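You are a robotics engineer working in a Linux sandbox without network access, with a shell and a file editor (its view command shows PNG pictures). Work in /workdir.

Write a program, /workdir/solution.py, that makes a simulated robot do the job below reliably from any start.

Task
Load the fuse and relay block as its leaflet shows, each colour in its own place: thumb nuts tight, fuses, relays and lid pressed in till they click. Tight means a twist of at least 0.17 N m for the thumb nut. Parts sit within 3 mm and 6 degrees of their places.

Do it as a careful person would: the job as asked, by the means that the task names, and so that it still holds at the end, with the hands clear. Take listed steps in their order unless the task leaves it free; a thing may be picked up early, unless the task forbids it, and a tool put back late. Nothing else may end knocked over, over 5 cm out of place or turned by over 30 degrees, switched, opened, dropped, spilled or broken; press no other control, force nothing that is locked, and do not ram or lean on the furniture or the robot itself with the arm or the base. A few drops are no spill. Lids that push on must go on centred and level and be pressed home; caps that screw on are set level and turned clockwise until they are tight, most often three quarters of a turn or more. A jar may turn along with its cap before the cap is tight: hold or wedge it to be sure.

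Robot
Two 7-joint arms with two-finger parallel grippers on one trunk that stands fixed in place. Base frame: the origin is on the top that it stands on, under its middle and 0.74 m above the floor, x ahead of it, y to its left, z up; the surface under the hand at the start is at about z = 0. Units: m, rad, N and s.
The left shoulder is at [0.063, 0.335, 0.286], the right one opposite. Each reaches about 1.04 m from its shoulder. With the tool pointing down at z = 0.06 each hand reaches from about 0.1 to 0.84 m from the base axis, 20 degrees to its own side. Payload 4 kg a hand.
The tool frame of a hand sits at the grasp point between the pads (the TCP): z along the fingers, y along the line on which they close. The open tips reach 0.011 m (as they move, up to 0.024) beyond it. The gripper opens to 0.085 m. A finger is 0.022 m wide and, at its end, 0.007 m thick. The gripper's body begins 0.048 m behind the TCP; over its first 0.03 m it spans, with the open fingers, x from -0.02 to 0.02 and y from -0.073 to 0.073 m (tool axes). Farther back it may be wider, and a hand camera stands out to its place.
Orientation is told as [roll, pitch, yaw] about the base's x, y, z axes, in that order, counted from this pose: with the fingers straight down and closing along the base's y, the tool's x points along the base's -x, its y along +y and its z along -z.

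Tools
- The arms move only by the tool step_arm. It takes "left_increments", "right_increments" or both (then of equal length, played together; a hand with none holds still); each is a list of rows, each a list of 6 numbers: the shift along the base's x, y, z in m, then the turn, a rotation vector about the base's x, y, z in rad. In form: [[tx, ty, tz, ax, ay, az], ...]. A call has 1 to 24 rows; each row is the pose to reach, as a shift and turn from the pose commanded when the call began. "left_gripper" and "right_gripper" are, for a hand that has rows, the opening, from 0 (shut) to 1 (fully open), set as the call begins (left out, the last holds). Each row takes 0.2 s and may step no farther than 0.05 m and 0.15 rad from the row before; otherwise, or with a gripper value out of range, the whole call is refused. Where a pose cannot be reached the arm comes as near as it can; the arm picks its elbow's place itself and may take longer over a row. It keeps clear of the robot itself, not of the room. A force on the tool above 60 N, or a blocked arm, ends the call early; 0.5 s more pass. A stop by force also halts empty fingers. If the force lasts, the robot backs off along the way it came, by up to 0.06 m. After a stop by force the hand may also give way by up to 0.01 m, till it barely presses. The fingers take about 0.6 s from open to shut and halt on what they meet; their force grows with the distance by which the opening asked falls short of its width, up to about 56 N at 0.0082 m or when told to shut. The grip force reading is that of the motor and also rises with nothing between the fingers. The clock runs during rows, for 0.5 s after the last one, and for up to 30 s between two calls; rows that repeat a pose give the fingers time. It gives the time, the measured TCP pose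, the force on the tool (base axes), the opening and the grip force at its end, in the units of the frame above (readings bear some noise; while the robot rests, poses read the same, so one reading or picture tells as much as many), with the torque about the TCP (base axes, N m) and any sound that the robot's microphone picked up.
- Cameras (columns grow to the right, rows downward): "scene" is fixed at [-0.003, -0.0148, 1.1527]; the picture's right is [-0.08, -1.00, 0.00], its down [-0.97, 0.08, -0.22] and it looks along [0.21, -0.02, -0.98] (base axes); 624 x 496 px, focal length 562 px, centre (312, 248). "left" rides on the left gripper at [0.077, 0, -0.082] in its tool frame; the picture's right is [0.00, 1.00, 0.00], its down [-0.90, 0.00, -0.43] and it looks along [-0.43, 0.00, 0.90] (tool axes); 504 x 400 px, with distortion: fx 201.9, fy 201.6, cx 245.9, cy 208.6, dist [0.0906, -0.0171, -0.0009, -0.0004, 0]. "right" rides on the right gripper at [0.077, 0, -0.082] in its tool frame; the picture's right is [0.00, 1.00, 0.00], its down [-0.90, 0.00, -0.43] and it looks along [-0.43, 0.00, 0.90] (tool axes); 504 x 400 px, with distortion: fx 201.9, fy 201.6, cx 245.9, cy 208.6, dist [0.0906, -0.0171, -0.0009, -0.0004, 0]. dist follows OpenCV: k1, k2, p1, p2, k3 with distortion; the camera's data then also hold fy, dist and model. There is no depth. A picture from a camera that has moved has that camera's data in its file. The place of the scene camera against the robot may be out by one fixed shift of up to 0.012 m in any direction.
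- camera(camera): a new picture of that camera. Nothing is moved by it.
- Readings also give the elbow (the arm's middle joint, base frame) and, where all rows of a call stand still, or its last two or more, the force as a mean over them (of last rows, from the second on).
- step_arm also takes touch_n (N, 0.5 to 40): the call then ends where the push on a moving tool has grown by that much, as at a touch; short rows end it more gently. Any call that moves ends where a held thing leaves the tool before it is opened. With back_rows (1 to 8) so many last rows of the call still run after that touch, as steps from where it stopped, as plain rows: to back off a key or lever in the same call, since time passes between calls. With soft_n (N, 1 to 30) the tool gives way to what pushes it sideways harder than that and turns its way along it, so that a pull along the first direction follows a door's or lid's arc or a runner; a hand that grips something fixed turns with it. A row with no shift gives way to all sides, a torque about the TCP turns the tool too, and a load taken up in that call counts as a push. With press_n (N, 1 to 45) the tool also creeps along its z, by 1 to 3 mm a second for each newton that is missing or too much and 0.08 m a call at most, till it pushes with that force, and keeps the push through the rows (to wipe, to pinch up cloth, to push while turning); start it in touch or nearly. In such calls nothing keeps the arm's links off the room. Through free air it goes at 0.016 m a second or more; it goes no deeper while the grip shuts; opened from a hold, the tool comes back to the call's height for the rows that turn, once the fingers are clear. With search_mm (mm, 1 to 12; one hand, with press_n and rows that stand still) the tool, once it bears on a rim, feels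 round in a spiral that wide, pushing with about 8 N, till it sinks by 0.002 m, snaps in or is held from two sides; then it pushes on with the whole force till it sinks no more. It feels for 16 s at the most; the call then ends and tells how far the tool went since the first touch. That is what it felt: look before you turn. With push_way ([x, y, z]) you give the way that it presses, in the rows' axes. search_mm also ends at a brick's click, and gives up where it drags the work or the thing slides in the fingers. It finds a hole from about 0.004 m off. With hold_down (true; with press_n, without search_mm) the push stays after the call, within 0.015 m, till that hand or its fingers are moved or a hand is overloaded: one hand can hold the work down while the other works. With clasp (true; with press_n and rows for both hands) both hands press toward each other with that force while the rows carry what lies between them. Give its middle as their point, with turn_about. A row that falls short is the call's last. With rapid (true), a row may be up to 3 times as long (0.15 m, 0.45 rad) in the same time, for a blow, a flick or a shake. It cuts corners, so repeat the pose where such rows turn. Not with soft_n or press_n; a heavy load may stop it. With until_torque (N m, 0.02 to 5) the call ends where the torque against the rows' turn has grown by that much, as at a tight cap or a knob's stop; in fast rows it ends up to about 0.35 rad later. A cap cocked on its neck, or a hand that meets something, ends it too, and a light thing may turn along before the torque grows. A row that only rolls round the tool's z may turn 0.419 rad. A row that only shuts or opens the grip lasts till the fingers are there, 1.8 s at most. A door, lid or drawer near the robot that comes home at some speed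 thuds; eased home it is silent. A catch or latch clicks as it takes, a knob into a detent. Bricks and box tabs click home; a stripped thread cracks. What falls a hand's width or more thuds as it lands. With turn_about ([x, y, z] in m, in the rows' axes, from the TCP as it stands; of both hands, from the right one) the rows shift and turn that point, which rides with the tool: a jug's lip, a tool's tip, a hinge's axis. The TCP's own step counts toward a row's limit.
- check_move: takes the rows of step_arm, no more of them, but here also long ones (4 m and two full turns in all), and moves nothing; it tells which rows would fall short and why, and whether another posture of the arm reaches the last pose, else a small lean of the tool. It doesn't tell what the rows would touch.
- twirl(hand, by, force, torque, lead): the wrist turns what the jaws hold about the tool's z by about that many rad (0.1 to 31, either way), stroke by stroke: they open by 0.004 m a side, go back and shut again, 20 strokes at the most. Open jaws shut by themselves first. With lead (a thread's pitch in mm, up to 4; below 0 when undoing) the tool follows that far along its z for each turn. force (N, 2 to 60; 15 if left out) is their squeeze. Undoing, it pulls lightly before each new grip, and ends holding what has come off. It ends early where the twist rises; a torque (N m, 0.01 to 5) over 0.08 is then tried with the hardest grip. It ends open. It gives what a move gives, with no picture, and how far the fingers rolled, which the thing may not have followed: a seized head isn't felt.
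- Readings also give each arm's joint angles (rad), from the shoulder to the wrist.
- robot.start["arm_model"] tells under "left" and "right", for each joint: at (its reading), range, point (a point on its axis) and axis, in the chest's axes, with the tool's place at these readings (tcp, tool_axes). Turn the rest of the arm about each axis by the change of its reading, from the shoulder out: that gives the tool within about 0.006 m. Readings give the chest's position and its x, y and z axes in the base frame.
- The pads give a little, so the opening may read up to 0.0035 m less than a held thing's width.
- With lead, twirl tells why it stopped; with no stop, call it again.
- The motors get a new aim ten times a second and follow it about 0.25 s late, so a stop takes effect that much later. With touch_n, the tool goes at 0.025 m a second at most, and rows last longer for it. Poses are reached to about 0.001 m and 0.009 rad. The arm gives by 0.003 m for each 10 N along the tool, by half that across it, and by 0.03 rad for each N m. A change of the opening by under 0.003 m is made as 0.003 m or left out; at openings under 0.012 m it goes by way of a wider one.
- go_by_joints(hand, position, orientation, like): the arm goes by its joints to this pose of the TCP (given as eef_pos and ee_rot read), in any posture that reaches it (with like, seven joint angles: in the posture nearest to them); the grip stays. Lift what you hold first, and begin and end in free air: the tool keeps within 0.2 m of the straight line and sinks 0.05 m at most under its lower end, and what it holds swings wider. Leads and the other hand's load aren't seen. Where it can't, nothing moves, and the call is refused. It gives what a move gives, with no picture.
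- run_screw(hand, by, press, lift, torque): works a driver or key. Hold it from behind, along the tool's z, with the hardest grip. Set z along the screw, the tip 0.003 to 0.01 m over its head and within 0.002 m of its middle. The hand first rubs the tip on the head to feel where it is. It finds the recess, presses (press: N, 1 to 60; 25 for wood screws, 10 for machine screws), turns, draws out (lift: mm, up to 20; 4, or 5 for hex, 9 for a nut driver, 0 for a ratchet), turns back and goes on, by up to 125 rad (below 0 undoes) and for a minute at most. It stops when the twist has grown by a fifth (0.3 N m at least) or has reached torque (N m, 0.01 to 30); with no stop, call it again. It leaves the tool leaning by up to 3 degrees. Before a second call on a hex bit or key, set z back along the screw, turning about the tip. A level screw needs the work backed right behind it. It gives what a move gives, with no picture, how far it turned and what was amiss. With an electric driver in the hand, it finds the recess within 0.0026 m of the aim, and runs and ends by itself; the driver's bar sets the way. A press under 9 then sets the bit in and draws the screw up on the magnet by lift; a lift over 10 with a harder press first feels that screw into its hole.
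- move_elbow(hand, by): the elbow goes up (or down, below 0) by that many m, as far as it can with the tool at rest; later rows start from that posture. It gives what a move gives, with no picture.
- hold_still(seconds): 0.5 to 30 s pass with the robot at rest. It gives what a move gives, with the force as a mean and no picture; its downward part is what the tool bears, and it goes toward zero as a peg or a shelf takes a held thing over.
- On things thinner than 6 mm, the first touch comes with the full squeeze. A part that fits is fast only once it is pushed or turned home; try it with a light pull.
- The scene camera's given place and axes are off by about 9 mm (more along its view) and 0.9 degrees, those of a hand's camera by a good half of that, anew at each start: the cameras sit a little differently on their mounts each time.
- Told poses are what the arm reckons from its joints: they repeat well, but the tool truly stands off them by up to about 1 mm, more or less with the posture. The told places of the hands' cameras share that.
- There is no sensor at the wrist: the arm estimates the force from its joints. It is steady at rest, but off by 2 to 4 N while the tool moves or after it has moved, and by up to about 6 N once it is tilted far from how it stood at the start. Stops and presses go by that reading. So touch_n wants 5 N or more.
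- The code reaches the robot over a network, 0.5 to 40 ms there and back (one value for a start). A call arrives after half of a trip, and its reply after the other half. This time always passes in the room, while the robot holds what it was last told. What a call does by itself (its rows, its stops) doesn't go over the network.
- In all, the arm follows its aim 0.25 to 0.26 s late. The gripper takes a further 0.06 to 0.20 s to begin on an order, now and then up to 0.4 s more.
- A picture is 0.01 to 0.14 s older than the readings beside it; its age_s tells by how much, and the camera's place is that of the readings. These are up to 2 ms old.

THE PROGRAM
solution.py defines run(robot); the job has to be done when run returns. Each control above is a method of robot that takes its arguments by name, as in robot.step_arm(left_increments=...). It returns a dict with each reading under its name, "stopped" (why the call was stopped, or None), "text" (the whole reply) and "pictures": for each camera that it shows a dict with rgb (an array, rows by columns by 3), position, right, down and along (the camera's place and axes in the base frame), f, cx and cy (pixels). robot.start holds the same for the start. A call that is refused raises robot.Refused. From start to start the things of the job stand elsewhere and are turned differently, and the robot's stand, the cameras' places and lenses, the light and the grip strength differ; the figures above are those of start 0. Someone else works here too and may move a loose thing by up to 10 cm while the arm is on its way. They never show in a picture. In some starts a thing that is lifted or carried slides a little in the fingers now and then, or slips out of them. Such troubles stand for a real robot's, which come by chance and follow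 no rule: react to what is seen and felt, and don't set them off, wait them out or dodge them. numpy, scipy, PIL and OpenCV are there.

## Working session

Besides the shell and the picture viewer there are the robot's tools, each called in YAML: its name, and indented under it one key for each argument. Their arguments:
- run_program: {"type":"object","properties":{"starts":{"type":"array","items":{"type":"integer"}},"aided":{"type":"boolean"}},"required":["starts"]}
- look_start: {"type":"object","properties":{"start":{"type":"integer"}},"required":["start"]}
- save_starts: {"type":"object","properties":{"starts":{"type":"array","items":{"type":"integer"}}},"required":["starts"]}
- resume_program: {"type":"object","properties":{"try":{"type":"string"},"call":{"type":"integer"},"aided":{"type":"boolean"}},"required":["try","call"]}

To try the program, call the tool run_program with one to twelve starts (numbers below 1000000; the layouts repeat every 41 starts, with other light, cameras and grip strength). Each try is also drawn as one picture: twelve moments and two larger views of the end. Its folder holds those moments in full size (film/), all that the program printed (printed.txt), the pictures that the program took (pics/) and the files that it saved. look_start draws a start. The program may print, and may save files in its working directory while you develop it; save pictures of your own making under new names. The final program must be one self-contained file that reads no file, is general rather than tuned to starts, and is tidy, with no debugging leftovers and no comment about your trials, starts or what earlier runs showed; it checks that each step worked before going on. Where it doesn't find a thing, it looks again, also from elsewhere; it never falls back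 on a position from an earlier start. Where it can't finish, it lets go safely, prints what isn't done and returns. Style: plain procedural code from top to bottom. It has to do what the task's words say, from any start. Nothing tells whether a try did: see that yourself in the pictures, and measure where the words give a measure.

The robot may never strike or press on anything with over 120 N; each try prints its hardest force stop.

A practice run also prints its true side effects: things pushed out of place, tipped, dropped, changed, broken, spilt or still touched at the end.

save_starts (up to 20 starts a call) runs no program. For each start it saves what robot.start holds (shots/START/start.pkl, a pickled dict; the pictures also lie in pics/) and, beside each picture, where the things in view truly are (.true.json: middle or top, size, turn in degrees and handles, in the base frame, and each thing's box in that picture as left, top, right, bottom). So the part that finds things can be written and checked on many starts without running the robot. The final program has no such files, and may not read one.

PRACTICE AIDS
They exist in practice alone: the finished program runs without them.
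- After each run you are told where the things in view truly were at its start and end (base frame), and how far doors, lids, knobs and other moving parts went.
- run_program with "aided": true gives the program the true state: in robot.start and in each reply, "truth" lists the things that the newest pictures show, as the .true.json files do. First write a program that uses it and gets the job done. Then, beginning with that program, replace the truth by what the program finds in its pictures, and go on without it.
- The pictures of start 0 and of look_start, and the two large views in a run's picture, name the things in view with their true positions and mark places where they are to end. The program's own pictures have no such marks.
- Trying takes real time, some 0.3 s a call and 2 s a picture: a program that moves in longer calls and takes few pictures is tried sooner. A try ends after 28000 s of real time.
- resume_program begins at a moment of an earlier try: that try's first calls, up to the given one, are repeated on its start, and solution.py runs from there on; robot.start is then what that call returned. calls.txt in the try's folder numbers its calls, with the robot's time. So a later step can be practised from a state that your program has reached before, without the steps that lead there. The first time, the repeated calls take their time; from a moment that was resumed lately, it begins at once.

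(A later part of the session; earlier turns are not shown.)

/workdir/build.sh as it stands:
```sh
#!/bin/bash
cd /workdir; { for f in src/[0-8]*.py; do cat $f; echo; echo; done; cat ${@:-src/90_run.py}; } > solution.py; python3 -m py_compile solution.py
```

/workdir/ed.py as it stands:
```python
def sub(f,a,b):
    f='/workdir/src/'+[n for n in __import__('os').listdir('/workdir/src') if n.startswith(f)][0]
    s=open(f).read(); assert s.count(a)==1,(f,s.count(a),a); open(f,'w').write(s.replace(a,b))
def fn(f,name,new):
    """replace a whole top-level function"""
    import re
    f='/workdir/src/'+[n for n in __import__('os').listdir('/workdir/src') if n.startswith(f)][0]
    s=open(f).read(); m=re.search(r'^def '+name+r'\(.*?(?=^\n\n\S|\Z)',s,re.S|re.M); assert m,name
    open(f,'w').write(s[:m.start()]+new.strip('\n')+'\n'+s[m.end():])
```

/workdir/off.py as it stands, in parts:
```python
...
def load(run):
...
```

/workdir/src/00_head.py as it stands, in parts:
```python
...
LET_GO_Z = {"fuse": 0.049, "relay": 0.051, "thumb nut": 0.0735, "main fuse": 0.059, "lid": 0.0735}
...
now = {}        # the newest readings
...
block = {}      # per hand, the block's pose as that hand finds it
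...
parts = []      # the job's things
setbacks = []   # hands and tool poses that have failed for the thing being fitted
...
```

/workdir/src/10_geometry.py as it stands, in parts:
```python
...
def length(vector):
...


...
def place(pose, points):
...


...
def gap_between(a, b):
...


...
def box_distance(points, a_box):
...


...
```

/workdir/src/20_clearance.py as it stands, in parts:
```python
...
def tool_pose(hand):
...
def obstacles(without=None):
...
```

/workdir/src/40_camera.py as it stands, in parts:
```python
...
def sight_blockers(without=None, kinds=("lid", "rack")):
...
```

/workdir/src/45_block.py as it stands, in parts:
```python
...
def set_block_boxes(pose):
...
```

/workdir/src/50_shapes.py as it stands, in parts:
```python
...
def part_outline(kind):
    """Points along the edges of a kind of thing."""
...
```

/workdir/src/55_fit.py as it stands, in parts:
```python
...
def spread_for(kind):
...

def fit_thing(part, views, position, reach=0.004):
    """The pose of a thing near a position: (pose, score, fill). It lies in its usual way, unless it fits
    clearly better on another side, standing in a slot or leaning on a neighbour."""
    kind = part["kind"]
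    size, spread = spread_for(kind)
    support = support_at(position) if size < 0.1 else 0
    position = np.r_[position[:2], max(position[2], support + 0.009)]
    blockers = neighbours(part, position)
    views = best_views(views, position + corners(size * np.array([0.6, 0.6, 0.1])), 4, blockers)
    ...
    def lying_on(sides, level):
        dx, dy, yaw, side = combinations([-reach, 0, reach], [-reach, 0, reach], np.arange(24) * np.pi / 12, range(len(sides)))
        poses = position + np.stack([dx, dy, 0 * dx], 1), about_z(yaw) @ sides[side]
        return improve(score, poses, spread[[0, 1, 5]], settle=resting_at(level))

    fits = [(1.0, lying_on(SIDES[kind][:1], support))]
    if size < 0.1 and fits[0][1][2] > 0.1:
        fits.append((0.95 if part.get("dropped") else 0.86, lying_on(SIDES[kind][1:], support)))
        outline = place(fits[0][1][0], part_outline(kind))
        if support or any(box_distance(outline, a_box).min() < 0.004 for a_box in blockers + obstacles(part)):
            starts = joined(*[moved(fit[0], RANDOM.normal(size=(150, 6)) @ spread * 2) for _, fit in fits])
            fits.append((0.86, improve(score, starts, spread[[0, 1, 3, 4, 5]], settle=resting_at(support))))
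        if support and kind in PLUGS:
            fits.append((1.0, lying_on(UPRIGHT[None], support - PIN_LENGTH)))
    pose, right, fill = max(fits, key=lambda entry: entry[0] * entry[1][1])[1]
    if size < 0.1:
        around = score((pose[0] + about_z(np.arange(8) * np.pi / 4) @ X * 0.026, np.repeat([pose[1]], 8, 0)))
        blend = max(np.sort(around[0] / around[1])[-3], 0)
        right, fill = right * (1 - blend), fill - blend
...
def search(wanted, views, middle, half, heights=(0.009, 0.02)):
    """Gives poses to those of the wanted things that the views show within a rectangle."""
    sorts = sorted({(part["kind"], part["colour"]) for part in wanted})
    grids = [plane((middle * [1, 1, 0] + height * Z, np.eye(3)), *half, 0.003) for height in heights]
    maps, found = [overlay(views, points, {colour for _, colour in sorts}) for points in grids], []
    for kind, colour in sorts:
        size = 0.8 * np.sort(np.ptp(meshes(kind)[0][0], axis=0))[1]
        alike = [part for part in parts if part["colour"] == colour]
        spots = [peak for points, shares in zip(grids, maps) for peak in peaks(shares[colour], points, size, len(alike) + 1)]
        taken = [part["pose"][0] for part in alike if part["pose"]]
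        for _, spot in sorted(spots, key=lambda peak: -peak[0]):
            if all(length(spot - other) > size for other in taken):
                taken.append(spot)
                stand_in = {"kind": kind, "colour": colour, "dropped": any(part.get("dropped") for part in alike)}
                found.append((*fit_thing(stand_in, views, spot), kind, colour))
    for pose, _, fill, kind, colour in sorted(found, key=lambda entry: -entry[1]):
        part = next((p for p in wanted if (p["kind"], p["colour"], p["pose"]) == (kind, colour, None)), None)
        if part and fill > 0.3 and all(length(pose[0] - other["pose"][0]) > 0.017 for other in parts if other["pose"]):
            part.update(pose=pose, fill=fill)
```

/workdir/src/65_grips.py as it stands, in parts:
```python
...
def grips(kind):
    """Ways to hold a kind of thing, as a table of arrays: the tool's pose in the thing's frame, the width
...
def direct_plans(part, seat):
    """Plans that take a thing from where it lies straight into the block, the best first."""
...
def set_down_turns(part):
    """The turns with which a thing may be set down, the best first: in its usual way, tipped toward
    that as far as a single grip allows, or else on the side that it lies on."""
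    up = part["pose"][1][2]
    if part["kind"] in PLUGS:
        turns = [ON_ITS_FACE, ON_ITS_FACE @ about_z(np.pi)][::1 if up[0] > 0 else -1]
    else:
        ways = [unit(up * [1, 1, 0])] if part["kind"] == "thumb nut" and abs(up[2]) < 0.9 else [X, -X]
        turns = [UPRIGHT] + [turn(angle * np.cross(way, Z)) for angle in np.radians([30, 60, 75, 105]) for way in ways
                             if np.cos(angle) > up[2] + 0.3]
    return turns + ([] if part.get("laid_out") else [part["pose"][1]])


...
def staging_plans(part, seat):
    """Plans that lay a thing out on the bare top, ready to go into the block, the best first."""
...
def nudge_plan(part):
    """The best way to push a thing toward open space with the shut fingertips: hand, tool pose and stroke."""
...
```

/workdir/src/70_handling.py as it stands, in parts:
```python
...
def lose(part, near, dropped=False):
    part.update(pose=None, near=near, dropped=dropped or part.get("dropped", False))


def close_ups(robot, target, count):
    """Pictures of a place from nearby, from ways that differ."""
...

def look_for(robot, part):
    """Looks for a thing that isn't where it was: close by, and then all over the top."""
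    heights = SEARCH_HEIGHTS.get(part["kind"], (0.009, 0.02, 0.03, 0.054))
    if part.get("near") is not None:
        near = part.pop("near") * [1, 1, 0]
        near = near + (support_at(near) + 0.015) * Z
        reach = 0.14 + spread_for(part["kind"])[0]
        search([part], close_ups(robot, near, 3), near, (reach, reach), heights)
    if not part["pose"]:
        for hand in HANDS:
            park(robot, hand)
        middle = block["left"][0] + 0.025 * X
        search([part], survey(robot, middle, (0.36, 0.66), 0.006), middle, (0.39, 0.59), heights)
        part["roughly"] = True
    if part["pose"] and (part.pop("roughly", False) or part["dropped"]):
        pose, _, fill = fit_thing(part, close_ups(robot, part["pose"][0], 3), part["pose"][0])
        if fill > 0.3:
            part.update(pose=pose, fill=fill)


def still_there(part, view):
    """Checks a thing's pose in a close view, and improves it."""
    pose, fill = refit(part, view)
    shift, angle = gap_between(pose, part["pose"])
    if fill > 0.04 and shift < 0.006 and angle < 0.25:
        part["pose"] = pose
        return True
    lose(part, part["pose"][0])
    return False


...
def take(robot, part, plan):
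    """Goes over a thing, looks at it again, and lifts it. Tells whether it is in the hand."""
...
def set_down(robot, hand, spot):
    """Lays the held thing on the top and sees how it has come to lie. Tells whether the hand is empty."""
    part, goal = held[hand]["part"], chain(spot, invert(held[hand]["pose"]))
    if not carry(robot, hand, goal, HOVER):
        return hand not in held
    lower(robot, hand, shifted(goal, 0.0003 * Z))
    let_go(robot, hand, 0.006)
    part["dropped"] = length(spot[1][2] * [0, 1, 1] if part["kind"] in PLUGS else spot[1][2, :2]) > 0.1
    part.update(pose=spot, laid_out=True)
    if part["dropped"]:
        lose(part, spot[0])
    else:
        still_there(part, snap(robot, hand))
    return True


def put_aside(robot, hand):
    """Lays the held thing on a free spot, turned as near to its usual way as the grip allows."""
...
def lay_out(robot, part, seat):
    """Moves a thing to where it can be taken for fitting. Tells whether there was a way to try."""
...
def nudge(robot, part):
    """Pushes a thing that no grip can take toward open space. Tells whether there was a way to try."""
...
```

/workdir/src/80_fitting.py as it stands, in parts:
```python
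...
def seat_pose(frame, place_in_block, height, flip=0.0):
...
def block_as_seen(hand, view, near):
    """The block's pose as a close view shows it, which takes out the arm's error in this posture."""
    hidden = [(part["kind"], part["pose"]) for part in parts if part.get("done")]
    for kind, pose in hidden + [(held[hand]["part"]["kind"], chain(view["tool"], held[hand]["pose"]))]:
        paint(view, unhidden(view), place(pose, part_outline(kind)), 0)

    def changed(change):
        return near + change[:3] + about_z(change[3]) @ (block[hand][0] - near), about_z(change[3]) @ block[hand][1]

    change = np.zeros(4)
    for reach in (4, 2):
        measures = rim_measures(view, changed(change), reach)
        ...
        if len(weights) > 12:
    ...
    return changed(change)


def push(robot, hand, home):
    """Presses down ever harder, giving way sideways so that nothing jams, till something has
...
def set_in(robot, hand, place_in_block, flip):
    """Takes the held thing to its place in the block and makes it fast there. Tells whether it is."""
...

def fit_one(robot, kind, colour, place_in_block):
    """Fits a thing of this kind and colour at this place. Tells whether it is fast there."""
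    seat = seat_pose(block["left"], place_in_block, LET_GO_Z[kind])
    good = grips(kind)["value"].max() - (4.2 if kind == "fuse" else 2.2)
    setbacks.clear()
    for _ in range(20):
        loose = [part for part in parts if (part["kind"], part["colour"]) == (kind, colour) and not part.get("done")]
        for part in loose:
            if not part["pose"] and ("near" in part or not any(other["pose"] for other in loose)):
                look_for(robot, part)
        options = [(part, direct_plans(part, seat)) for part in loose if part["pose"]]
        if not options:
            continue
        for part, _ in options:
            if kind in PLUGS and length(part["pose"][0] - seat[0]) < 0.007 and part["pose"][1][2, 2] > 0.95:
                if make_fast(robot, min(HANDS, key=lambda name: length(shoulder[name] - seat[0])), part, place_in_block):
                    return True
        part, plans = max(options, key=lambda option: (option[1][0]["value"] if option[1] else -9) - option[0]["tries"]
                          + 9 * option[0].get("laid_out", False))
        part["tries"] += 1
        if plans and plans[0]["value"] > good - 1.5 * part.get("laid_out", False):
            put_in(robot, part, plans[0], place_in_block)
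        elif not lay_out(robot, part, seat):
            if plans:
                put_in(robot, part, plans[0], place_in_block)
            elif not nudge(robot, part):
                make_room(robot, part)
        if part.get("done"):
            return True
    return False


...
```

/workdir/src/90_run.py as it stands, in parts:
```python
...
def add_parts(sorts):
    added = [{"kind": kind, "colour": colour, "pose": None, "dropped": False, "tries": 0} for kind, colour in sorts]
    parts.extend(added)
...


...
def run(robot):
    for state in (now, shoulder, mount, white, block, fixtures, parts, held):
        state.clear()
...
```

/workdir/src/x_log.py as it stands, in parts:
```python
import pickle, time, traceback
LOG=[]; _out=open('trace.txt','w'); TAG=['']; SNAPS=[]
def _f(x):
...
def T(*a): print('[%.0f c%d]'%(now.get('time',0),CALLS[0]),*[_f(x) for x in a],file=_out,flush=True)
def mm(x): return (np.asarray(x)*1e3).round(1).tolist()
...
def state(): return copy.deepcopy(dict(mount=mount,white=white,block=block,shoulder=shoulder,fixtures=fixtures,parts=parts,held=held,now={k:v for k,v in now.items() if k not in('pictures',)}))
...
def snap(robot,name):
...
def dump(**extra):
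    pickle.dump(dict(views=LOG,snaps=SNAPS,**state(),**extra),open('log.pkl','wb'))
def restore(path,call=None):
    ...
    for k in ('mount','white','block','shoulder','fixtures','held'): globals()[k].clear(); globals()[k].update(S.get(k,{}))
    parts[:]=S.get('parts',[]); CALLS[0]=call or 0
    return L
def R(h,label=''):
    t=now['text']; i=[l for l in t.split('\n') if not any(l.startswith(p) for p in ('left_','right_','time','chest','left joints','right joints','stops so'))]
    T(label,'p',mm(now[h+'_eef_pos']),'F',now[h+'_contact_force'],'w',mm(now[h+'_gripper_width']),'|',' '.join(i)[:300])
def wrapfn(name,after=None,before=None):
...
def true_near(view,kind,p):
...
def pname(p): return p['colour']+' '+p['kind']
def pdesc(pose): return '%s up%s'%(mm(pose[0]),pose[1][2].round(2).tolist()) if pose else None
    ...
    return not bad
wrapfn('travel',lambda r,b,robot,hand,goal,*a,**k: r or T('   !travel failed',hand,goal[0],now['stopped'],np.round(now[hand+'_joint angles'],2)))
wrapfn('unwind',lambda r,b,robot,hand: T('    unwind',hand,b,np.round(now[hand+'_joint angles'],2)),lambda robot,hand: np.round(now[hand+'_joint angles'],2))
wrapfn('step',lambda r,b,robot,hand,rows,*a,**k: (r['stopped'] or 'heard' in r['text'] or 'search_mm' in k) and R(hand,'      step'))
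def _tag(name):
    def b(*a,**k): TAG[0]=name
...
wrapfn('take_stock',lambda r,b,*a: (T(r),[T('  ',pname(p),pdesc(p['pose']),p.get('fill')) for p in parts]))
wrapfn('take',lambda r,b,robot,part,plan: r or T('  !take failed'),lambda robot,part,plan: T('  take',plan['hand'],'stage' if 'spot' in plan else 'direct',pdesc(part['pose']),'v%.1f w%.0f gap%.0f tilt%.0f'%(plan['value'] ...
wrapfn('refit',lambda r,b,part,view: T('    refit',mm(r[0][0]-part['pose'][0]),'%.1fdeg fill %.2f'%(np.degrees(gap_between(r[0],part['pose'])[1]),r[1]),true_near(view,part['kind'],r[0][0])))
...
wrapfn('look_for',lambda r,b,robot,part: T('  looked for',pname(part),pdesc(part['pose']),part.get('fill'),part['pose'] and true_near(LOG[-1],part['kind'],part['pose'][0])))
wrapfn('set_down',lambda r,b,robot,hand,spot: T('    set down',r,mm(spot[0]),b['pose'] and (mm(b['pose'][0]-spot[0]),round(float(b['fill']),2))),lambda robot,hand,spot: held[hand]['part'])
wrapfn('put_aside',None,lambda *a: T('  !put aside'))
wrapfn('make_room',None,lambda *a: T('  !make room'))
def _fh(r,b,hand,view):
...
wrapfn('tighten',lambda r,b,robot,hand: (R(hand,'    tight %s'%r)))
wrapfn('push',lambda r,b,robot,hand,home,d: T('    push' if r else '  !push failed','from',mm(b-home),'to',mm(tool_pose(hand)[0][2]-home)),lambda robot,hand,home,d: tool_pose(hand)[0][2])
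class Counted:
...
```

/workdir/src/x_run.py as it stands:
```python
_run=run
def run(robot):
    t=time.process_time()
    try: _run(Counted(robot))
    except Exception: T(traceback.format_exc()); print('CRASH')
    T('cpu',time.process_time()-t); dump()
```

```bash
cd /workdir && cat > /tmp/e2.py <<'E'
import sys; sys.path.insert(0,'/workdir')
from ed import *
fn('80','fit_one','''
def fit_one(robot, kind, colour, place_in_block):
    """Fits a thing of this kind and colour at this place. Tells whether it is fast there."""
    seat = seat_pose(block["left"], place_in_block, LET_GO_Z[kind])
    good = grips(kind)["value"].max() - (4.2 if kind == "fuse" else 2.2)
    setbacks.clear()
    for _ in range(20):
        loose = [part for part in parts if (part["kind"], part["colour"]) == (kind, colour) and not part["done"]]
        for part in loose:
            if not part["pose"] and ("near" in part or not any(other["pose"] for other in loose)):
                look_for(robot, part)
        options = [(part, direct_plans(part, seat)) for part in loose if part["pose"]]
        if not options:
            continue
        part, plans = max(options, key=lambda option: (option[1][0]["value"] if option[1] else -9) - option[0]["tries"]
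                          + 20 * (option[0]["laid_out"] or option[0]["dropped"]))
        part["tries"] += 1
        if (not plans or plans[0]["value"] < good - 1.5 * part["laid_out"]) and lay_out(robot, part, seat):
            continue
        if not plans:
            if not nudge(robot, part):
                make_room(robot, part)
        elif take(robot, part, plans[0]):
            if set_in(robot, plans[0]["hand"], place_in_block, plans[0]["turn"]):
                return True
            if plans[0]["hand"] in held:
                put_aside(robot, plans[0]["hand"])
    return False
''')
fn('80','make_room','''
def make_room(robot, part):
    """Moves the nearest loose neighbour of a thing that can't be got at; without one, the thing is seen afresh."""
    others = [other for other in parts if other is not part and other["pose"] and not other["done"]
              and other["kind"] != "rack" and length(other["pose"][0] - part["pose"][0]) < 0.06 + spread_for(other["kind"])[0]]
    for other in sorted(others, key=lambda other: length(other["pose"][0] - part["pose"][0])):
        if lay_out(robot, other, seat_pose(block["left"], (0, 0, 0), LET_GO_Z[other["kind"]] + 0.06)):
            return
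    lose(part, part["pose"][0])
''')
sub('90','''"pose": None, "dropped": False, "tries": 0} for kind, colour in sorts]''','''"pose": None, "tries": 0, "dropped": False, "laid_out": False, "done": False}
             for kind, colour in sorts]''')
sub('90','fixtures, parts, held):','fixtures, parts, setbacks, held):')
sub('70','''dropped or part.get("dropped", False))''','''dropped or part["dropped"], laid_out=False)''')
sub('70','''    part.update(pose=spot, laid_out=True)
    if part["dropped"]:
        lose(part, spot[0])
    else:
        still_there(part, snap(robot, hand))
''','''    part["pose"] = spot
    if part["dropped"]:
        lose(part, spot[0])
    else:
        still_there(part, snap(robot, hand))
    part["laid_out"] = True
''')
sub('65','part.get("laid_out")','part["laid_out"]')
sub('80','''if part.get("done")]
    for kind''','''if part["done"]]
    for kind''')
sub('70','''            part.update(pose=pose, fill=fill)
''','''            part["pose"] = pose
''')
sub('55','''            part.update(pose=pose, fill=fill)''','''            part["pose"] = pose''')
sub('x_log',''',np.degrees(plan.get('skew',0*Z)).round().tolist() if np.any(plan.get('skew',0)) else ''))''','''))''')
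sub('x_log','''(mm(b['pose'][0]-spot[0]),round(float(b['fill']),2))''','''mm(b['pose'][0]-spot[0])''')
sub('x_log','''wrapfn('push',lambda r,b,robot,hand,home,d: T('    push' if r else '  !push failed','from',mm(b-home),'to',mm(tool_pose(hand)[0][2]-home)),lambda robot,hand,home,d: tool_pose(hand)[0][2])''',
'''wrapfn('push',lambda r,b,robot,hand,home: T('    push' if r else '  !push failed','from',mm(b[0][2]-home),'to',mm(tool_pose(hand)[0][2]-home),'F',now[hand+'_contact_force'],'drift',mm(tool_pose(hand)[0]-b[0])[:2],round(float(gap_between(b,tool_pose(hand))[1]),3)),lambda robot,hand,home: tool_pose(hand))
wrapfn('nudge_plan',lambda r,b,part: T('  !nudge',pname(part),pdesc(part['pose']),r and (r[0],mm(r[1][0]),r[1][1][:,2].round(2).tolist(),mm(r[2]))))''')
sub('x_log','''def R(h,label=''):
    t=now['text'];''','''def R(h,label=''):
    t=now['text'].replace('the force on the tool changed by as much as was asked','TOUCH').split('; the commanded pose')[0];''')
sub('x_log','''(r['stopped'] or 'heard' in r['text'] or 'search_mm' in k) and R(hand,'      step')''','''(r['stopped'] or ('heard' in r['text'] and 'heard: snap' not in r['text']) or 'search_mm' in k) and R(hand,'      step')''')
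sub('x_log','''r or T('   !travel failed',''','''r or FAILS.append((state(),hand,goal,a)) or T('   !travel failed',''')
sub('x_log','''SNAPS=[]''','''SNAPS=[]; FAILS=[]''')
sub('x_log','''snaps=SNAPS,''','''snaps=SNAPS,fails=FAILS,''')
sub('x_log','''parts[:]=S.get('parts',[]);''','''parts[:]=[dict(dict(done=False,laid_out=False),**p) for p in S.get('parts',[])];''')
E
python3 /tmp/e2.py && ./build.sh src/90_run.py src/x_log.py src/x_run.py && cat > t23.py <<'E'
from off import *
L=load('015_start0')
S=[s for c,s in L['snaps'] if c==557][0]
parts[:]=[dict(dict(done=False,laid_out=False),**p) for p in S['parts']]
set_block_boxes(block['left'])
part=[p for p in parts if p['colour']=='yellow' and not p['done']][0]
seat=seat_pose(block['left'],(-.051,.045,np.pi/2),.049)
v=[v for v in L['views'] if v['time']>1340 and v['tag']=='take'][0]
for pose in (part['pose'],[p for p in v['state']['parts'] if p['colour']=='yellow' and not p.get('done')][0]['pose']):
    part['pose']=pose; print(pose[0]*1e3,pose[1][2])
    t=time.time(); print([(p['hand'],p['value'],p['width']) for p in direct_plans(part,seat)[:2]],[(p['hand'],p['value'],p['width']) for p in staging_plans(part,seat)[:2]],time.time()-t)
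    t=time.time(); r=nudge_plan(part); print(r and (r[0],r[1][0]*1e3,r[1][1],r[2]*1e3),time.time()-t)
E
python3 t23.py
```

```text
[ 286.2  -231.43    4.5 ] [1. 0. 0.]
[] [] 3.0722546577453613
None 2.2880778312683105
[ 286.57 -231.29   12.1 ] [ 0.88  0.01 -0.47]
[] [] 2.9914305210113525
('left', array([ 254.59, -231.29,   36.22]), array([[-1.,  0.,  0.],
       [ 0.,  1.,  0.],
       [ 0.,  0., -1.]]), array([104.,   0.,   0.])) 3.042344808578491
```

```bash
cd /workdir && cat > /tmp/e3.py <<'E'
import sys; sys.path.insert(0,'/workdir')
from ed import *
sub('70','''        pose, _, fill = fit_thing(part, close_ups(robot, part["pose"][0], 3), part["pose"][0])
        if fill > 0.3:
            part["pose"] = pose
''','''        look_closer(robot, part)
''')
sub('70','''def look_for(robot, part):''','''def look_closer(robot, part):
    pose, _, fill = fit_thing(part, close_ups(robot, part["pose"][0], 3), part["pose"][0])
    if fill > 0.3:
        part["pose"] = pose


def look_for(robot, part):''')
sub('55','''        outline = place(fits[0][1][0], part_outline(kind))
        if support or any(box_distance(outline, a_box).min() < 0.004 for a_box in blockers + obstacles(part)):
''','''        if support or may_lean(part, fits[0][1][0]):
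''')
sub('55','''def fit_thing(''','''def may_lean(part, pose):
    outline = place(pose, part_outline(part["kind"]))
    return any(box_distance(outline, a_box).min() < 0.004 for a_box in sight_blockers(part) + obstacles(part))


def fit_thing(''')
sub('80','''        if (not plans or plans[0]''','''        if part["tries"] == 1 and kind != "lid" and may_lean(part, part["pose"]):
            look_closer(robot, part)
            plans = direct_plans(part, seat)
        if (not plans or plans[0]''')
sub('x_log','''wrapfn('put_aside\'''','''wrapfn('look_closer',lambda r,b,robot,part: T('  closer',pdesc(part['pose']),true_near(LOG[-1],part['kind'],part['pose'][0])))
wrapfn('put_aside\'''')
E
python3 /tmp/e3.py && ./build.sh src/90_run.py src/x_log.py src/x_run.py
```

```text
(no output)
```

run_program:
  starts: [0,3,7,17,1,2]
  aided: true

```text
start 0: the program ran to its end; ended at 1792 s after 841 calls; force stops 0; side effects: none; picture: runs/019_start0/film.png
truly, at the start (base frame, m): main fuse middle [0.191, 0.16, 0.007], turned -92.0 degrees; maxi fuse middle [0.336, -0.247, 0.005], turned -104.0 degrees; maxi fuse middle [0.381, -0.243, 0.005], turned -26.0 degrees; maxi fuse middle [0.287, -0.231, 0.012], turned -17.0 degrees; maxi fuse middle [0.142, -0.028, 0.005], turned 160.0 degrees; maxi fuse middle [0.301, -0.565, 0.005], turned -152.0 degrees; maxi fuse middle [0.417, -0.147, 0.005], turned 164.0 degrees; maxi fuse middle [0.432, -0.214, 0.005], turned 139.0 degrees; plug-in relay middle [0.162, -0.214, 0.011], turned -172.0 degrees; plug-in relay middle [0.215, -0.24, 0.011], turned 1.0 degrees; plug-in relay middle [0.429, -0.084, 0.011], turned -87.0 degrees; plug-in relay middle [0.144, -0.127, 0.011], turned 146.0 degrees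; plug-in relay middle [0.096, -0.218, 0.011], turned -91.0 degrees; thumb nut middle [0.105, 0.031, 0.013], turned 160.0 degrees; thumb nut middle [0.314, 0.055, 0.013], turned -111.0 degrees; fuse block lid middle [0.435, 0.311, 0.036], turned -126.0 degrees
truly, at the end (base frame, m): main fuse middle [0.327, -0.039, 0.059], turned 89.0 degrees; maxi fuse middle [0.224, 0.011, 0.042], turned -90.0 degrees; maxi fuse middle [0.224, -0.017, 0.042], turned -90.0 degrees; maxi fuse middle [0.224, -0.045, 0.042], turned -90.0 degrees; maxi fuse middle [0.27, -0.017, 0.041], turned -90.0 degrees; maxi fuse middle [0.27, 0.011, 0.042], turned 90.0 degrees; maxi fuse middle [0.224, -0.073, 0.041], turned 90.0 degrees; maxi fuse middle [0.27, -0.045, 0.042], turned -90.0 degrees; maxi fuse middle [0.27, -0.073, 0.042], turned -90.0 degrees; plug-in relay middle [0.226, -0.13, 0.046], turned -90.0 degrees; plug-in relay middle [0.324, -0.13, 0.046], turned -90.0 degrees; plug-in relay middle [0.324, -0.18, 0.046], turned -90.0 degrees; plug-in relay middle [0.275, -0.18, 0.046], turned -90.0 degrees; plug-in relay middle [0.226, -0.18, 0.046], turned -90.0 degrees; plug-in relay middle [0.275, -0.13, 0.046], turned -90.0 degrees; thumb nut middle [0.327, -0.064, 0.066], turned -85.0 degrees
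The block is loaded and its lid is on.

start 3: the program ran to its end; ended at 2084 s after 1022 calls; force stops 0; side effects: none; picture: runs/019_start3/film.png
truly, at the start (base frame, m): main fuse middle [0.261, 0.543, 0.007], turned -28.0 degrees; maxi fuse middle [0.468, 0.053, 0.005], turned -8.0 degrees; maxi fuse middle [0.097, 0.048, 0.005], turned -102.0 degrees; maxi fuse middle [0.431, 0.164, 0.005], turned 11.0 degrees; maxi fuse middle [0.306, -0.34, 0.005], turned 22.0 degrees; maxi fuse middle [0.356, -0.273, 0.005], turned -132.0 degrees; maxi fuse middle [0.21, -0.269, 0.005], turned 63.0 degrees; maxi fuse middle [0.175, 0.247, 0.005], turned 7.0 degrees; maxi fuse middle [0.6, -0.11, 0.005], turned -87.0 degrees; plug-in relay middle [0.491, -0.332, 0.011], turned -15.0 degrees; plug-in relay middle [0.62, -0.162, 0.011], turned -86.0 degrees; plug-in relay middle [0.2, 0.048, 0.011], turned 7.0 degrees; plug-in relay middle [0.497, -0.26, 0.011], turned 98.0 degrees; plug-in relay middle [0.118, -0.082, 0.011], turned 174.0 degrees; thumb nut middle [0.183, 0.386, 0.013], turned 50.0 degrees; fuse block lid middle [0.443, 0.512, 0.036], turned -91.0 degrees
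truly, at the end (base frame, m): main fuse middle [0.377, 0.211, 0.059], turned 91.0 degrees; maxi fuse middle [0.32, 0.205, 0.042], turned -90.0 degrees; maxi fuse middle [0.274, 0.233, 0.042], turned -90.0 degrees; maxi fuse middle [0.274, 0.205, 0.042], turned -90.0 degrees; maxi fuse middle [0.32, 0.233, 0.041], turned -90.0 degrees; maxi fuse middle [0.32, 0.261, 0.041], turned 90.0 degrees; maxi fuse middle [0.274, 0.177, 0.042], turned -90.0 degrees; maxi fuse middle [0.274, 0.261, 0.041], turned -90.0 degrees; maxi fuse middle [0.32, 0.177, 0.042], turned -90.0 degrees; plug-in relay middle [0.325, 0.07, 0.046], turned -90.0 degrees; plug-in relay middle [0.374, 0.12, 0.046], turned 90.0 degrees; plug-in relay middle [0.325, 0.12, 0.046], turned -90.0 degrees; plug-in relay middle [0.276, 0.12, 0.046], turned -90.0 degrees; plug-in relay middle [0.276, 0.07, 0.046], turned -90.0 degrees; plug-in relay middle [0.374, 0.07, 0.046], turned -90.0 degrees; thumb nut middle [0.377, 0.236, 0.067], turned -145.0 degrees
solution.py:1062: RuntimeWarning: invalid value encountered in divide
  blend = max(np.sort(around[0] / around[1])[-3], 0)
The block is loaded and its lid is on.

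start 7: the program ran to its end; ended at 2887 s after 1677 calls; force stops 1, the hardest at 60 N; side effects: none; picture: runs/019_start7/film.png
truly, at the start (base frame, m): main fuse middle [0.22, 0.462, 0.007], turned 110.0 degrees; maxi fuse middle [0.187, -0.093, 0.005], turned -10.0 degrees; maxi fuse middle [0.137, 0.109, 0.005], turned 110.0 degrees; maxi fuse middle [0.211, 0.091, 0.005], turned -174.0 degrees; maxi fuse middle [0.094, -0.164, 0.005], turned 115.0 degrees; maxi fuse middle [0.547, -0.281, 0.005], turned 83.0 degrees; maxi fuse middle [0.228, 0.002, 0.005], turned -90.0 degrees; maxi fuse middle [0.563, -0.246, 0.005], turned -47.0 degrees; maxi fuse middle [0.206, 0.253, 0.005], turned 18.0 degrees; plug-in relay middle [0.464, 0.061, 0.011], turned -95.0 degrees; plug-in relay middle [0.455, -0.001, 0.011], turned 151.0 degrees; plug-in relay middle [0.593, -0.143, 0.011], turned 32.0 degrees; plug-in relay middle [0.417, -0.078, 0.025], turned -90.0 degrees; plug-in relay middle [0.399, -0.291, 0.011], turned -142.0 degrees; plug-in relay middle [0.329, -0.314, 0.011], turned -109.0 degrees; thumb nut middle [0.449, 0.191, 0.013], turned 173.0 degrees
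truly, at the end (base frame, m): main fuse middle [0.377, 0.212, 0.059], turned 89.0 degrees; maxi fuse middle [0.32, 0.205, 0.042], turned -90.0 degrees; maxi fuse middle [0.137, 0.109, 0.005], turned 110.0 degrees; maxi fuse middle [0.32, 0.177, 0.042], turned -90.0 degrees; maxi fuse middle [0.094, -0.164, 0.005], turned 115.0 degrees; maxi fuse middle [0.32, 0.261, 0.041], turned -90.0 degrees; maxi fuse middle [0.32, 0.233, 0.042], turned -90.0 degrees; maxi fuse middle [0.112, -0.707, -0.725], turned -129.0 degrees; maxi fuse middle [0.206, 0.253, 0.005], turned 18.0 degrees; plug-in relay middle [0.464, 0.061, 0.011], turned -95.0 degrees; plug-in relay middle [0.455, -0.001, 0.011], turned 151.0 degrees; plug-in relay middle [0.593, -0.143, 0.011], turned 32.0 degrees; plug-in relay middle [0.417, -0.078, 0.025], turned -90.0 degrees; plug-in relay middle [0.399, -0.291, 0.011], turned -142.0 degrees; plug-in relay middle [0.329, -0.314, 0.011], turned -109.0 degrees; thumb nut middle [0.377, 0.236, 0.067], turned -79.0 degrees
Not done: red fuse, green fuse, yellow fuse, blue fuse, black relay, purple relay, purple relay, teal relay, teal relay, black relay, grey lid

start 17: the program ran to its end; ended at 1529 s after 715 calls; force stops 0; side effects: none; picture: runs/019_start17/film.png
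truly, at the start (base frame, m): main fuse middle [0.363, 0.264, 0.007], turned 130.0 degrees; maxi fuse middle [0.101, -0.247, 0.005], turned -145.0 degrees; maxi fuse middle [0.18, 0.071, 0.005], turned 159.0 degrees; maxi fuse middle [0.19, -0.099, 0.005], turned -42.0 degrees; maxi fuse middle [0.445, -0.062, 0.005], turned 0.0 degrees; maxi fuse middle [0.219, -0.005, 0.005], turned 176.0 degrees; maxi fuse middle [0.169, -0.3, 0.005], turned 141.0 degrees; maxi fuse middle [0.327, -0.086, 0.01], turned -86.0 degrees; maxi fuse middle [0.454, 0.006, 0.005], turned -54.0 degrees; plug-in relay middle [0.454, 0.067, 0.011], turned -9.0 degrees; plug-in relay middle [0.617, -0.267, 0.011], turned 41.0 degrees; plug-in relay middle [0.149, -0.029, 0.011], turned 176.0 degrees; plug-in relay middle [0.391, -0.381, 0.011], turned -158.0 degrees; plug-in relay middle [0.375, -0.105, 0.011], turned -66.0 degrees; plug-in relay middle [0.53, -0.21, 0.011], turned -148.0 degrees; thumb nut middle [0.072, 0.239, 0.013], turned -176.0 degrees
truly, at the end (base frame, m): main fuse middle [0.378, 0.111, 0.059], turned 90.0 degrees; maxi fuse middle [0.32, 0.105, 0.042], turned -90.0 degrees; maxi fuse middle [0.32, 0.161, 0.042], turned -90.0 degrees; maxi fuse middle [0.32, 0.077, 0.042], turned -90.0 degrees; maxi fuse middle [0.274, 0.077, 0.042], turned -90.0 degrees; maxi fuse middle [0.274, 0.133, 0.041], turned -90.0 degrees; maxi fuse middle [0.32, 0.133, 0.042], turned -90.0 degrees; maxi fuse middle [0.274, 0.161, 0.042], turned -90.0 degrees; maxi fuse middle [0.274, 0.105, 0.042], turned -90.0 degrees; plug-in relay middle [0.276, 0.02, 0.046], turned -90.0 degrees; plug-in relay middle [0.276, -0.03, 0.046], turned -90.0 degrees; plug-in relay middle [0.374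, -0.03, 0.046], turned 90.0 degrees; plug-in relay middle [0.325, -0.03, 0.046], turned -90.0 degrees; plug-in relay middle [0.374, 0.02, 0.046], turned 90.0 degrees; plug-in relay middle [0.325, 0.02, 0.046], turned -90.0 degrees; thumb nut middle [0.377, 0.086, 0.066], turned 52.0 degrees
The block is loaded and its lid is on.

start 1: the program ran to its end; ended at 1935 s after 935 calls; force stops 0; side effects: none; picture: runs/019_start1/film.png
truly, at the start (base frame, m): main fuse middle [0.149, 0.383, 0.007], turned 170.0 degrees; maxi fuse middle [0.373, -0.432, 0.005], turned 92.0 degrees; maxi fuse middle [0.461, -0.119, 0.005], turned 20.0 degrees; maxi fuse middle [0.16, -0.089, 0.005], turned 176.0 degrees; maxi fuse middle [0.56, -0.358, 0.005], turned 158.0 degrees; maxi fuse middle [0.474, -0.181, 0.005], turned 103.0 degrees; maxi fuse middle [0.189, -0.294, 0.005], turned 155.0 degrees; maxi fuse middle [0.223, 0.015, 0.005], turned 59.0 degrees; maxi fuse middle [0.179, -0.151, 0.005], turned -10.0 degrees; plug-in relay middle [0.434, -0.523, 0.011], turned 153.0 degrees; plug-in relay middle [0.481, -0.038, 0.011], turned 102.0 degrees; plug-in relay middle [0.362, -0.187, 0.011], turned 45.0 degrees; plug-in relay middle [0.101, -0.233, 0.011], turned -145.0 degrees; plug-in relay middle [0.235, -0.487, 0.011], turned 7.0 degrees; plug-in relay middle [0.583, -0.291, 0.011], turned 72.0 degrees; thumb nut middle [0.218, 0.091, 0.013], turned -155.0 degrees
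truly, at the end (base frame, m): main fuse middle [0.377, 0.012, 0.059], turned -90.0 degrees; maxi fuse middle [0.32, 0.005, 0.041], turned -90.0 degrees; maxi fuse middle [0.32, 0.061, 0.042], turned 90.0 degrees; maxi fuse middle [0.274, 0.005, 0.042], turned -90.0 degrees; maxi fuse middle [0.32, 0.033, 0.042], turned 90.0 degrees; maxi fuse middle [0.274, 0.033, 0.041], turned -90.0 degrees; maxi fuse middle [0.274, -0.023, 0.042], turned 90.0 degrees; maxi fuse middle [0.274, 0.061, 0.042], turned 90.0 degrees; maxi fuse middle [0.32, -0.023, 0.042], turned -90.0 degrees; plug-in relay middle [0.325, -0.13, 0.046], turned -90.0 degrees; plug-in relay middle [0.276, -0.13, 0.046], turned -90.0 degrees; plug-in relay middle [0.374, -0.13, 0.046], turned -90.0 degrees; plug-in relay middle [0.276, -0.08, 0.046], turned -90.0 degrees; plug-in relay middle [0.374, -0.079, 0.046], turned -90.0 degrees; plug-in relay middle [0.325, -0.08, 0.046], turned -90.0 degrees; thumb nut middle [0.377, 0.037, 0.066], turned -15.0 degrees
The block is loaded and its lid is on.

start 2: the program ran to its end; ended at 2339 s after 1310 calls; force stops 0; side effects: block fuse on the floor; picture: runs/019_start2/film.png
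truly, at the start (base frame, m): main fuse middle [0.132, 0.221, 0.007], turned -174.0 degrees; maxi fuse middle [0.094, -0.18, 0.005], turned 51.0 degrees; maxi fuse middle [0.568, -0.262, 0.005], turned -86.0 degrees; maxi fuse middle [0.202, -0.14, 0.005], turned 180.0 degrees; maxi fuse middle [0.079, -0.245, 0.005], turned 38.0 degrees; maxi fuse middle [0.453, -0.098, 0.005], turned 39.0 degrees; maxi fuse middle [0.111, 0.07, 0.005], turned 42.0 degrees; maxi fuse middle [0.393, -0.383, 0.005], turned -179.0 degrees; maxi fuse middle [0.207, -0.026, 0.005], turned -157.0 degrees; plug-in relay middle [0.142, -0.313, 0.011], turned 128.0 degrees; plug-in relay middle [0.461, -0.428, 0.011], turned -60.0 degrees; plug-in relay middle [0.46, 0.14, 0.011], turned -34.0 degrees; plug-in relay middle [0.202, -0.389, 0.011], turned 73.0 degrees; plug-in relay middle [0.275, -0.394, 0.011], turned -155.0 degrees; plug-in relay middle [0.472, -0.03, 0.011], turned 136.0 degrees; thumb nut middle [0.45, 0.308, 0.013], turned -1.0 degrees
truly, at the end (base frame, m): main fuse middle [0.378, 0.112, 0.059], turned -90.0 degrees; maxi fuse middle [0.274, 0.161, 0.042], turned -90.0 degrees; maxi fuse middle [0.274, 0.133, 0.042], turned -90.0 degrees; maxi fuse middle [0.154, 0.027, 0.005], turned 132.0 degrees; maxi fuse middle [0.32, 0.133, 0.042], turned -90.0 degrees; maxi fuse middle [0.32, 0.161, 0.042], turned -90.0 degrees; maxi fuse middle [0.32, 0.105, 0.042], turned -90.0 degrees; maxi fuse middle [0.32, 0.077, 0.042], turned -90.0 degrees; plug-in relay middle [0.142, -0.313, 0.011], turned 128.0 degrees; plug-in relay middle [0.461, -0.428, 0.011], turned -60.0 degrees; plug-in relay middle [0.46, 0.14, 0.011], turned -34.0 degrees; plug-in relay middle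 [0.202, -0.389, 0.011], turned 73.0 degrees; plug-in relay middle [0.275, -0.394, 0.011], turned -155.0 degrees; plug-in relay middle [0.472, -0.03, 0.011], turned 136.0 degrees; thumb nut middle [0.377, 0.086, 0.069], turned 166.0 degrees; thumb nut middle [0.377, 0.136, 0.067], turned -61.0 degrees
solution.py:1062: RuntimeWarning: invalid value encountered in divide
  blend = max(np.sort(around[0] / around[1])[-3], 0)
Not done: blue fuse, black relay, purple relay, purple relay, teal relay, teal relay, black relay, grey lid
```

```bash
cd /workdir
cat > an.sh <<'E'
#!/bin/bash
# anomalies with the step they belong to
for d in "$@"; do echo "#### $d"; awk '/==/{h=$0; next} /!|unwind|refused|Trace|Error|short|limit|left the tool|thud|crack|looked|closer/{ if(h!=""){print h; h=""}; print }' $d/trace.txt | cut -c1-${W:-190} | head -${N:-40}; done
E
chmod +x an.sh; N=26 ./an.sh runs/019_start7 runs/019_start2
```

```text
#### runs/019_start7
[16 c7]     unwind right [-0.01, 0.37, 1.14, 1.52, -0.34, 1.47, 0.36] [-0.82, 0.24, -0.02, 1.44, 0.01, 1.46, -0.0]
[94 c67]     unwind right [-0.13, 0.31, 0.93, 1.52, -0.25, 1.44, 0.27] [-0.83, 0.23, -0.03, 1.45, 0.01, 1.46, 0.0]
[656 c199] == green fuse [-5.0, 101.0]
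[678 c213]   closer [546.9, -282.3, 4.5] up[1.0, 0.0, 0.0] true-bel [0.1, 1.3, 0.5] tilt 90 yaw 83.0
[791 c278] == red fuse [-5.0, 45.0]
[853 c314]   !lost red fuse [319.6, 204.5, 42.1] True
[895 c337]   closer [320.8, 188.9, 49.0] up[1.0, 0.0, 0.0] true-bel [0.2, 1.1, 0.0] tilt 90 yaw 89.0
[895 c337]   looked for red fuse [320.8, 188.9, 49.0] up[1.0, 0.0, 0.0] None true-bel [0.2, 1.1, 0.0] tilt 90 yaw 89.0
[909 c346]       step p [318.5, 172.1, 123.9] F [1.7, -1.0, -0.1] w 0.0 | stopped in row 8 (right hand): the held thing left the tool
[909 c346]    !travel failed right [0.319, 0.185, 0.115] stopped in row 8 (right hand): the held thing left the tool; the commanded pose is now the measured one [0.18, 0.95, -0.94, 2.13, -0.
[909 c346]   !lost red fuse [318.5, 172.1, 123.9] True
[944 c368]   closer [278.3, 137.7, 49.0] up[1.0, 0.0, 0.0] true-bel [2.7, -11.7, 0.0] tilt 90 yaw -105.0
[944 c368]   looked for red fuse [278.3, 137.7, 49.0] up[1.0, 0.0, 0.0] None true-bel [2.7, -11.7, 0.0] tilt 90 yaw -105.0
[982 c391]       step p [320.6, 204.9, 94.5] F [-2.3, -1.7, 0.0] w 0.0 | stopped in row 2 (left hand): the force on the tool passed its limit at 60 N (the readings are from after the stop)
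[982 c391]   !push failed from 11.3 to 11.6 F [-2.3, -1.7, 0.0] drift [1.1, -0.4] 0.004
[1009 c404]   !push failed from 11.5 to 6.7 F [-2.0, -4.4, 50.8] drift [-0.7, 1.0] 0.039
[1027 c416]   !lost red fuse [320.3, 204.2, 42.6] True
[1090 c464]       step p [247.5, -493.4, 242.6] F [1.3, 0.7, 0.6] w 85.3 | heard: thud, thud, thud, thud
[1115 c484]   looked for red fuse None None None
[1182 c520] == yellow fuse [-5.0, 17.0]
[1215 c537]     short right [0.346, -0.624, 0.331] [-0.8, 0.41, 0.64, 0.0, -0.0, 0.0] right hand would fall short: row 5, 6, 7, 8, 9 (row 5: joint 4 at its end (1 is at the shoulder); short 
[1215 c537]    !travel failed right [0.346, -0.624, 0.331] None [1.32, 1.1, -0.07, 0.81, 0.07, 1.23, 0.2]
[1220 c539]     unwind right [1.32, 1.1, -0.07, 0.81, 0.07, 1.23, 0.2] [1.14, 0.24, -0.07, 1.44, 0.02, 1.46, -0.01]
[1260 c562] == red fuse [-51.0, 101.0]
[1342 c623]     unwind right [-0.03, 0.35, 1.09, 1.53, -0.3, 1.45, 0.34] [-0.82, 0.24, -0.02, 1.44, 0.0, 1.46, -0.0]
[1343 c625]   looked for red fuse None None None
#### runs/019_start2
[154 c118]     unwind right [-1.51, 0.42, -1.06, 1.48, 0.36, 1.46, -0.34] [-0.84, 0.24, -0.05, 1.44, 0.01, 1.46, -0.01]
[971 c407] == blue fuse [-51.0, 17.0]
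[1052 c450]   !push failed from -0.1 to -14.2 F [-0.7, 2.7, 53.2] drift [-0.3, -6.0] 0.029
[1069 c460]   !lost blue fuse [273.8, 77.0, 41.8] True
[1200 c540]   closer [272.6, 82.8, 52.4] up[0.9, 0.0, 0.44] true-bel [0.4, 2.2, -2.4] tilt 48 yaw -90.0
[1200 c540]   looked for blue fuse [272.6, 82.8, 52.4] up[0.9, 0.0, 0.44] None true-bel [0.4, 2.2, -2.4] tilt 48 yaw -90.0
[1234 c554]   !not in [-10.6, -4.2, 6.5]
[1236 c556]   !put aside
[1248 c562]   !lost blue fuse [135.2, 59.3, 7.9] False
[1278 c582]   closer [133.5, 57.2, 4.5] up[1.0, 0.0, 0.0] true-bel [1.5, 0.8, 0.5] tilt 76 yaw 144.0
[1278 c582]   looked for blue fuse [133.5, 57.2, 4.5] up[1.0, 0.0, 0.0] None true-bel [1.5, 0.8, 0.5] tilt 76 yaw 144.0
[1318 c604]   !lost blue fuse [274.5, 76.9, 41.7] True
[1343 c624]   closer [275.1, 61.8, 49.0] up[1.0, 0.0, 0.0] true-bel [-1.1, 0.2, 0.0] tilt 90 yaw 92.0
[1343 c624]   looked for blue fuse [275.1, 61.8, 49.0] up[1.0, 0.0, 0.0] None true-bel [-1.1, 0.2, 0.0] tilt 90 yaw 92.0
[1398 c658]   !lost blue fuse [273.9, 77.0, 41.8] True
[1425 c677]   closer [272.1, 61.8, 49.0] up[1.0, 0.0, 0.0] true-bel [-0.1, 0.2, 0.0] tilt 90 yaw -90.0
[1425 c677]   looked for blue fuse [272.1, 61.8, 49.0] up[1.0, 0.0, 0.0] None true-bel [-0.1, 0.2, 0.0] tilt 90 yaw -90.0
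[1495 c715]   !lost blue fuse [273.8, 76.5, 41.5] True
[1521 c734]   closer [270.6, 50.1, 49.0] up[1.0, 0.0, 0.0] true-bel [0.4, 12.9, 0.0] tilt 90 yaw -92.0
[1521 c734]   looked for blue fuse [270.6, 50.1, 49.0] up[1.0, 0.0, 0.0] None true-bel [0.4, 12.9, 0.0] tilt 90 yaw -92.0
[1565 c756]   !take failed
[1603 c780]   !push failed from 11.3 to 6.5 F [-3.0, 1.4, 55.5] drift [-0.6, -0.8] 0.031
[1619 c789]   !lost blue fuse [274.0, 76.7, 42.3] True
[1654 c804]       step p [631.4, -86.4, 324.3] F [-1.9, -0.7, 0.2] w 85.1 | heard: thud, thud, thud, thud
[1714 c854]   looked for blue fuse None None None
[1792 c911]   looked for blue fuse None None None
```

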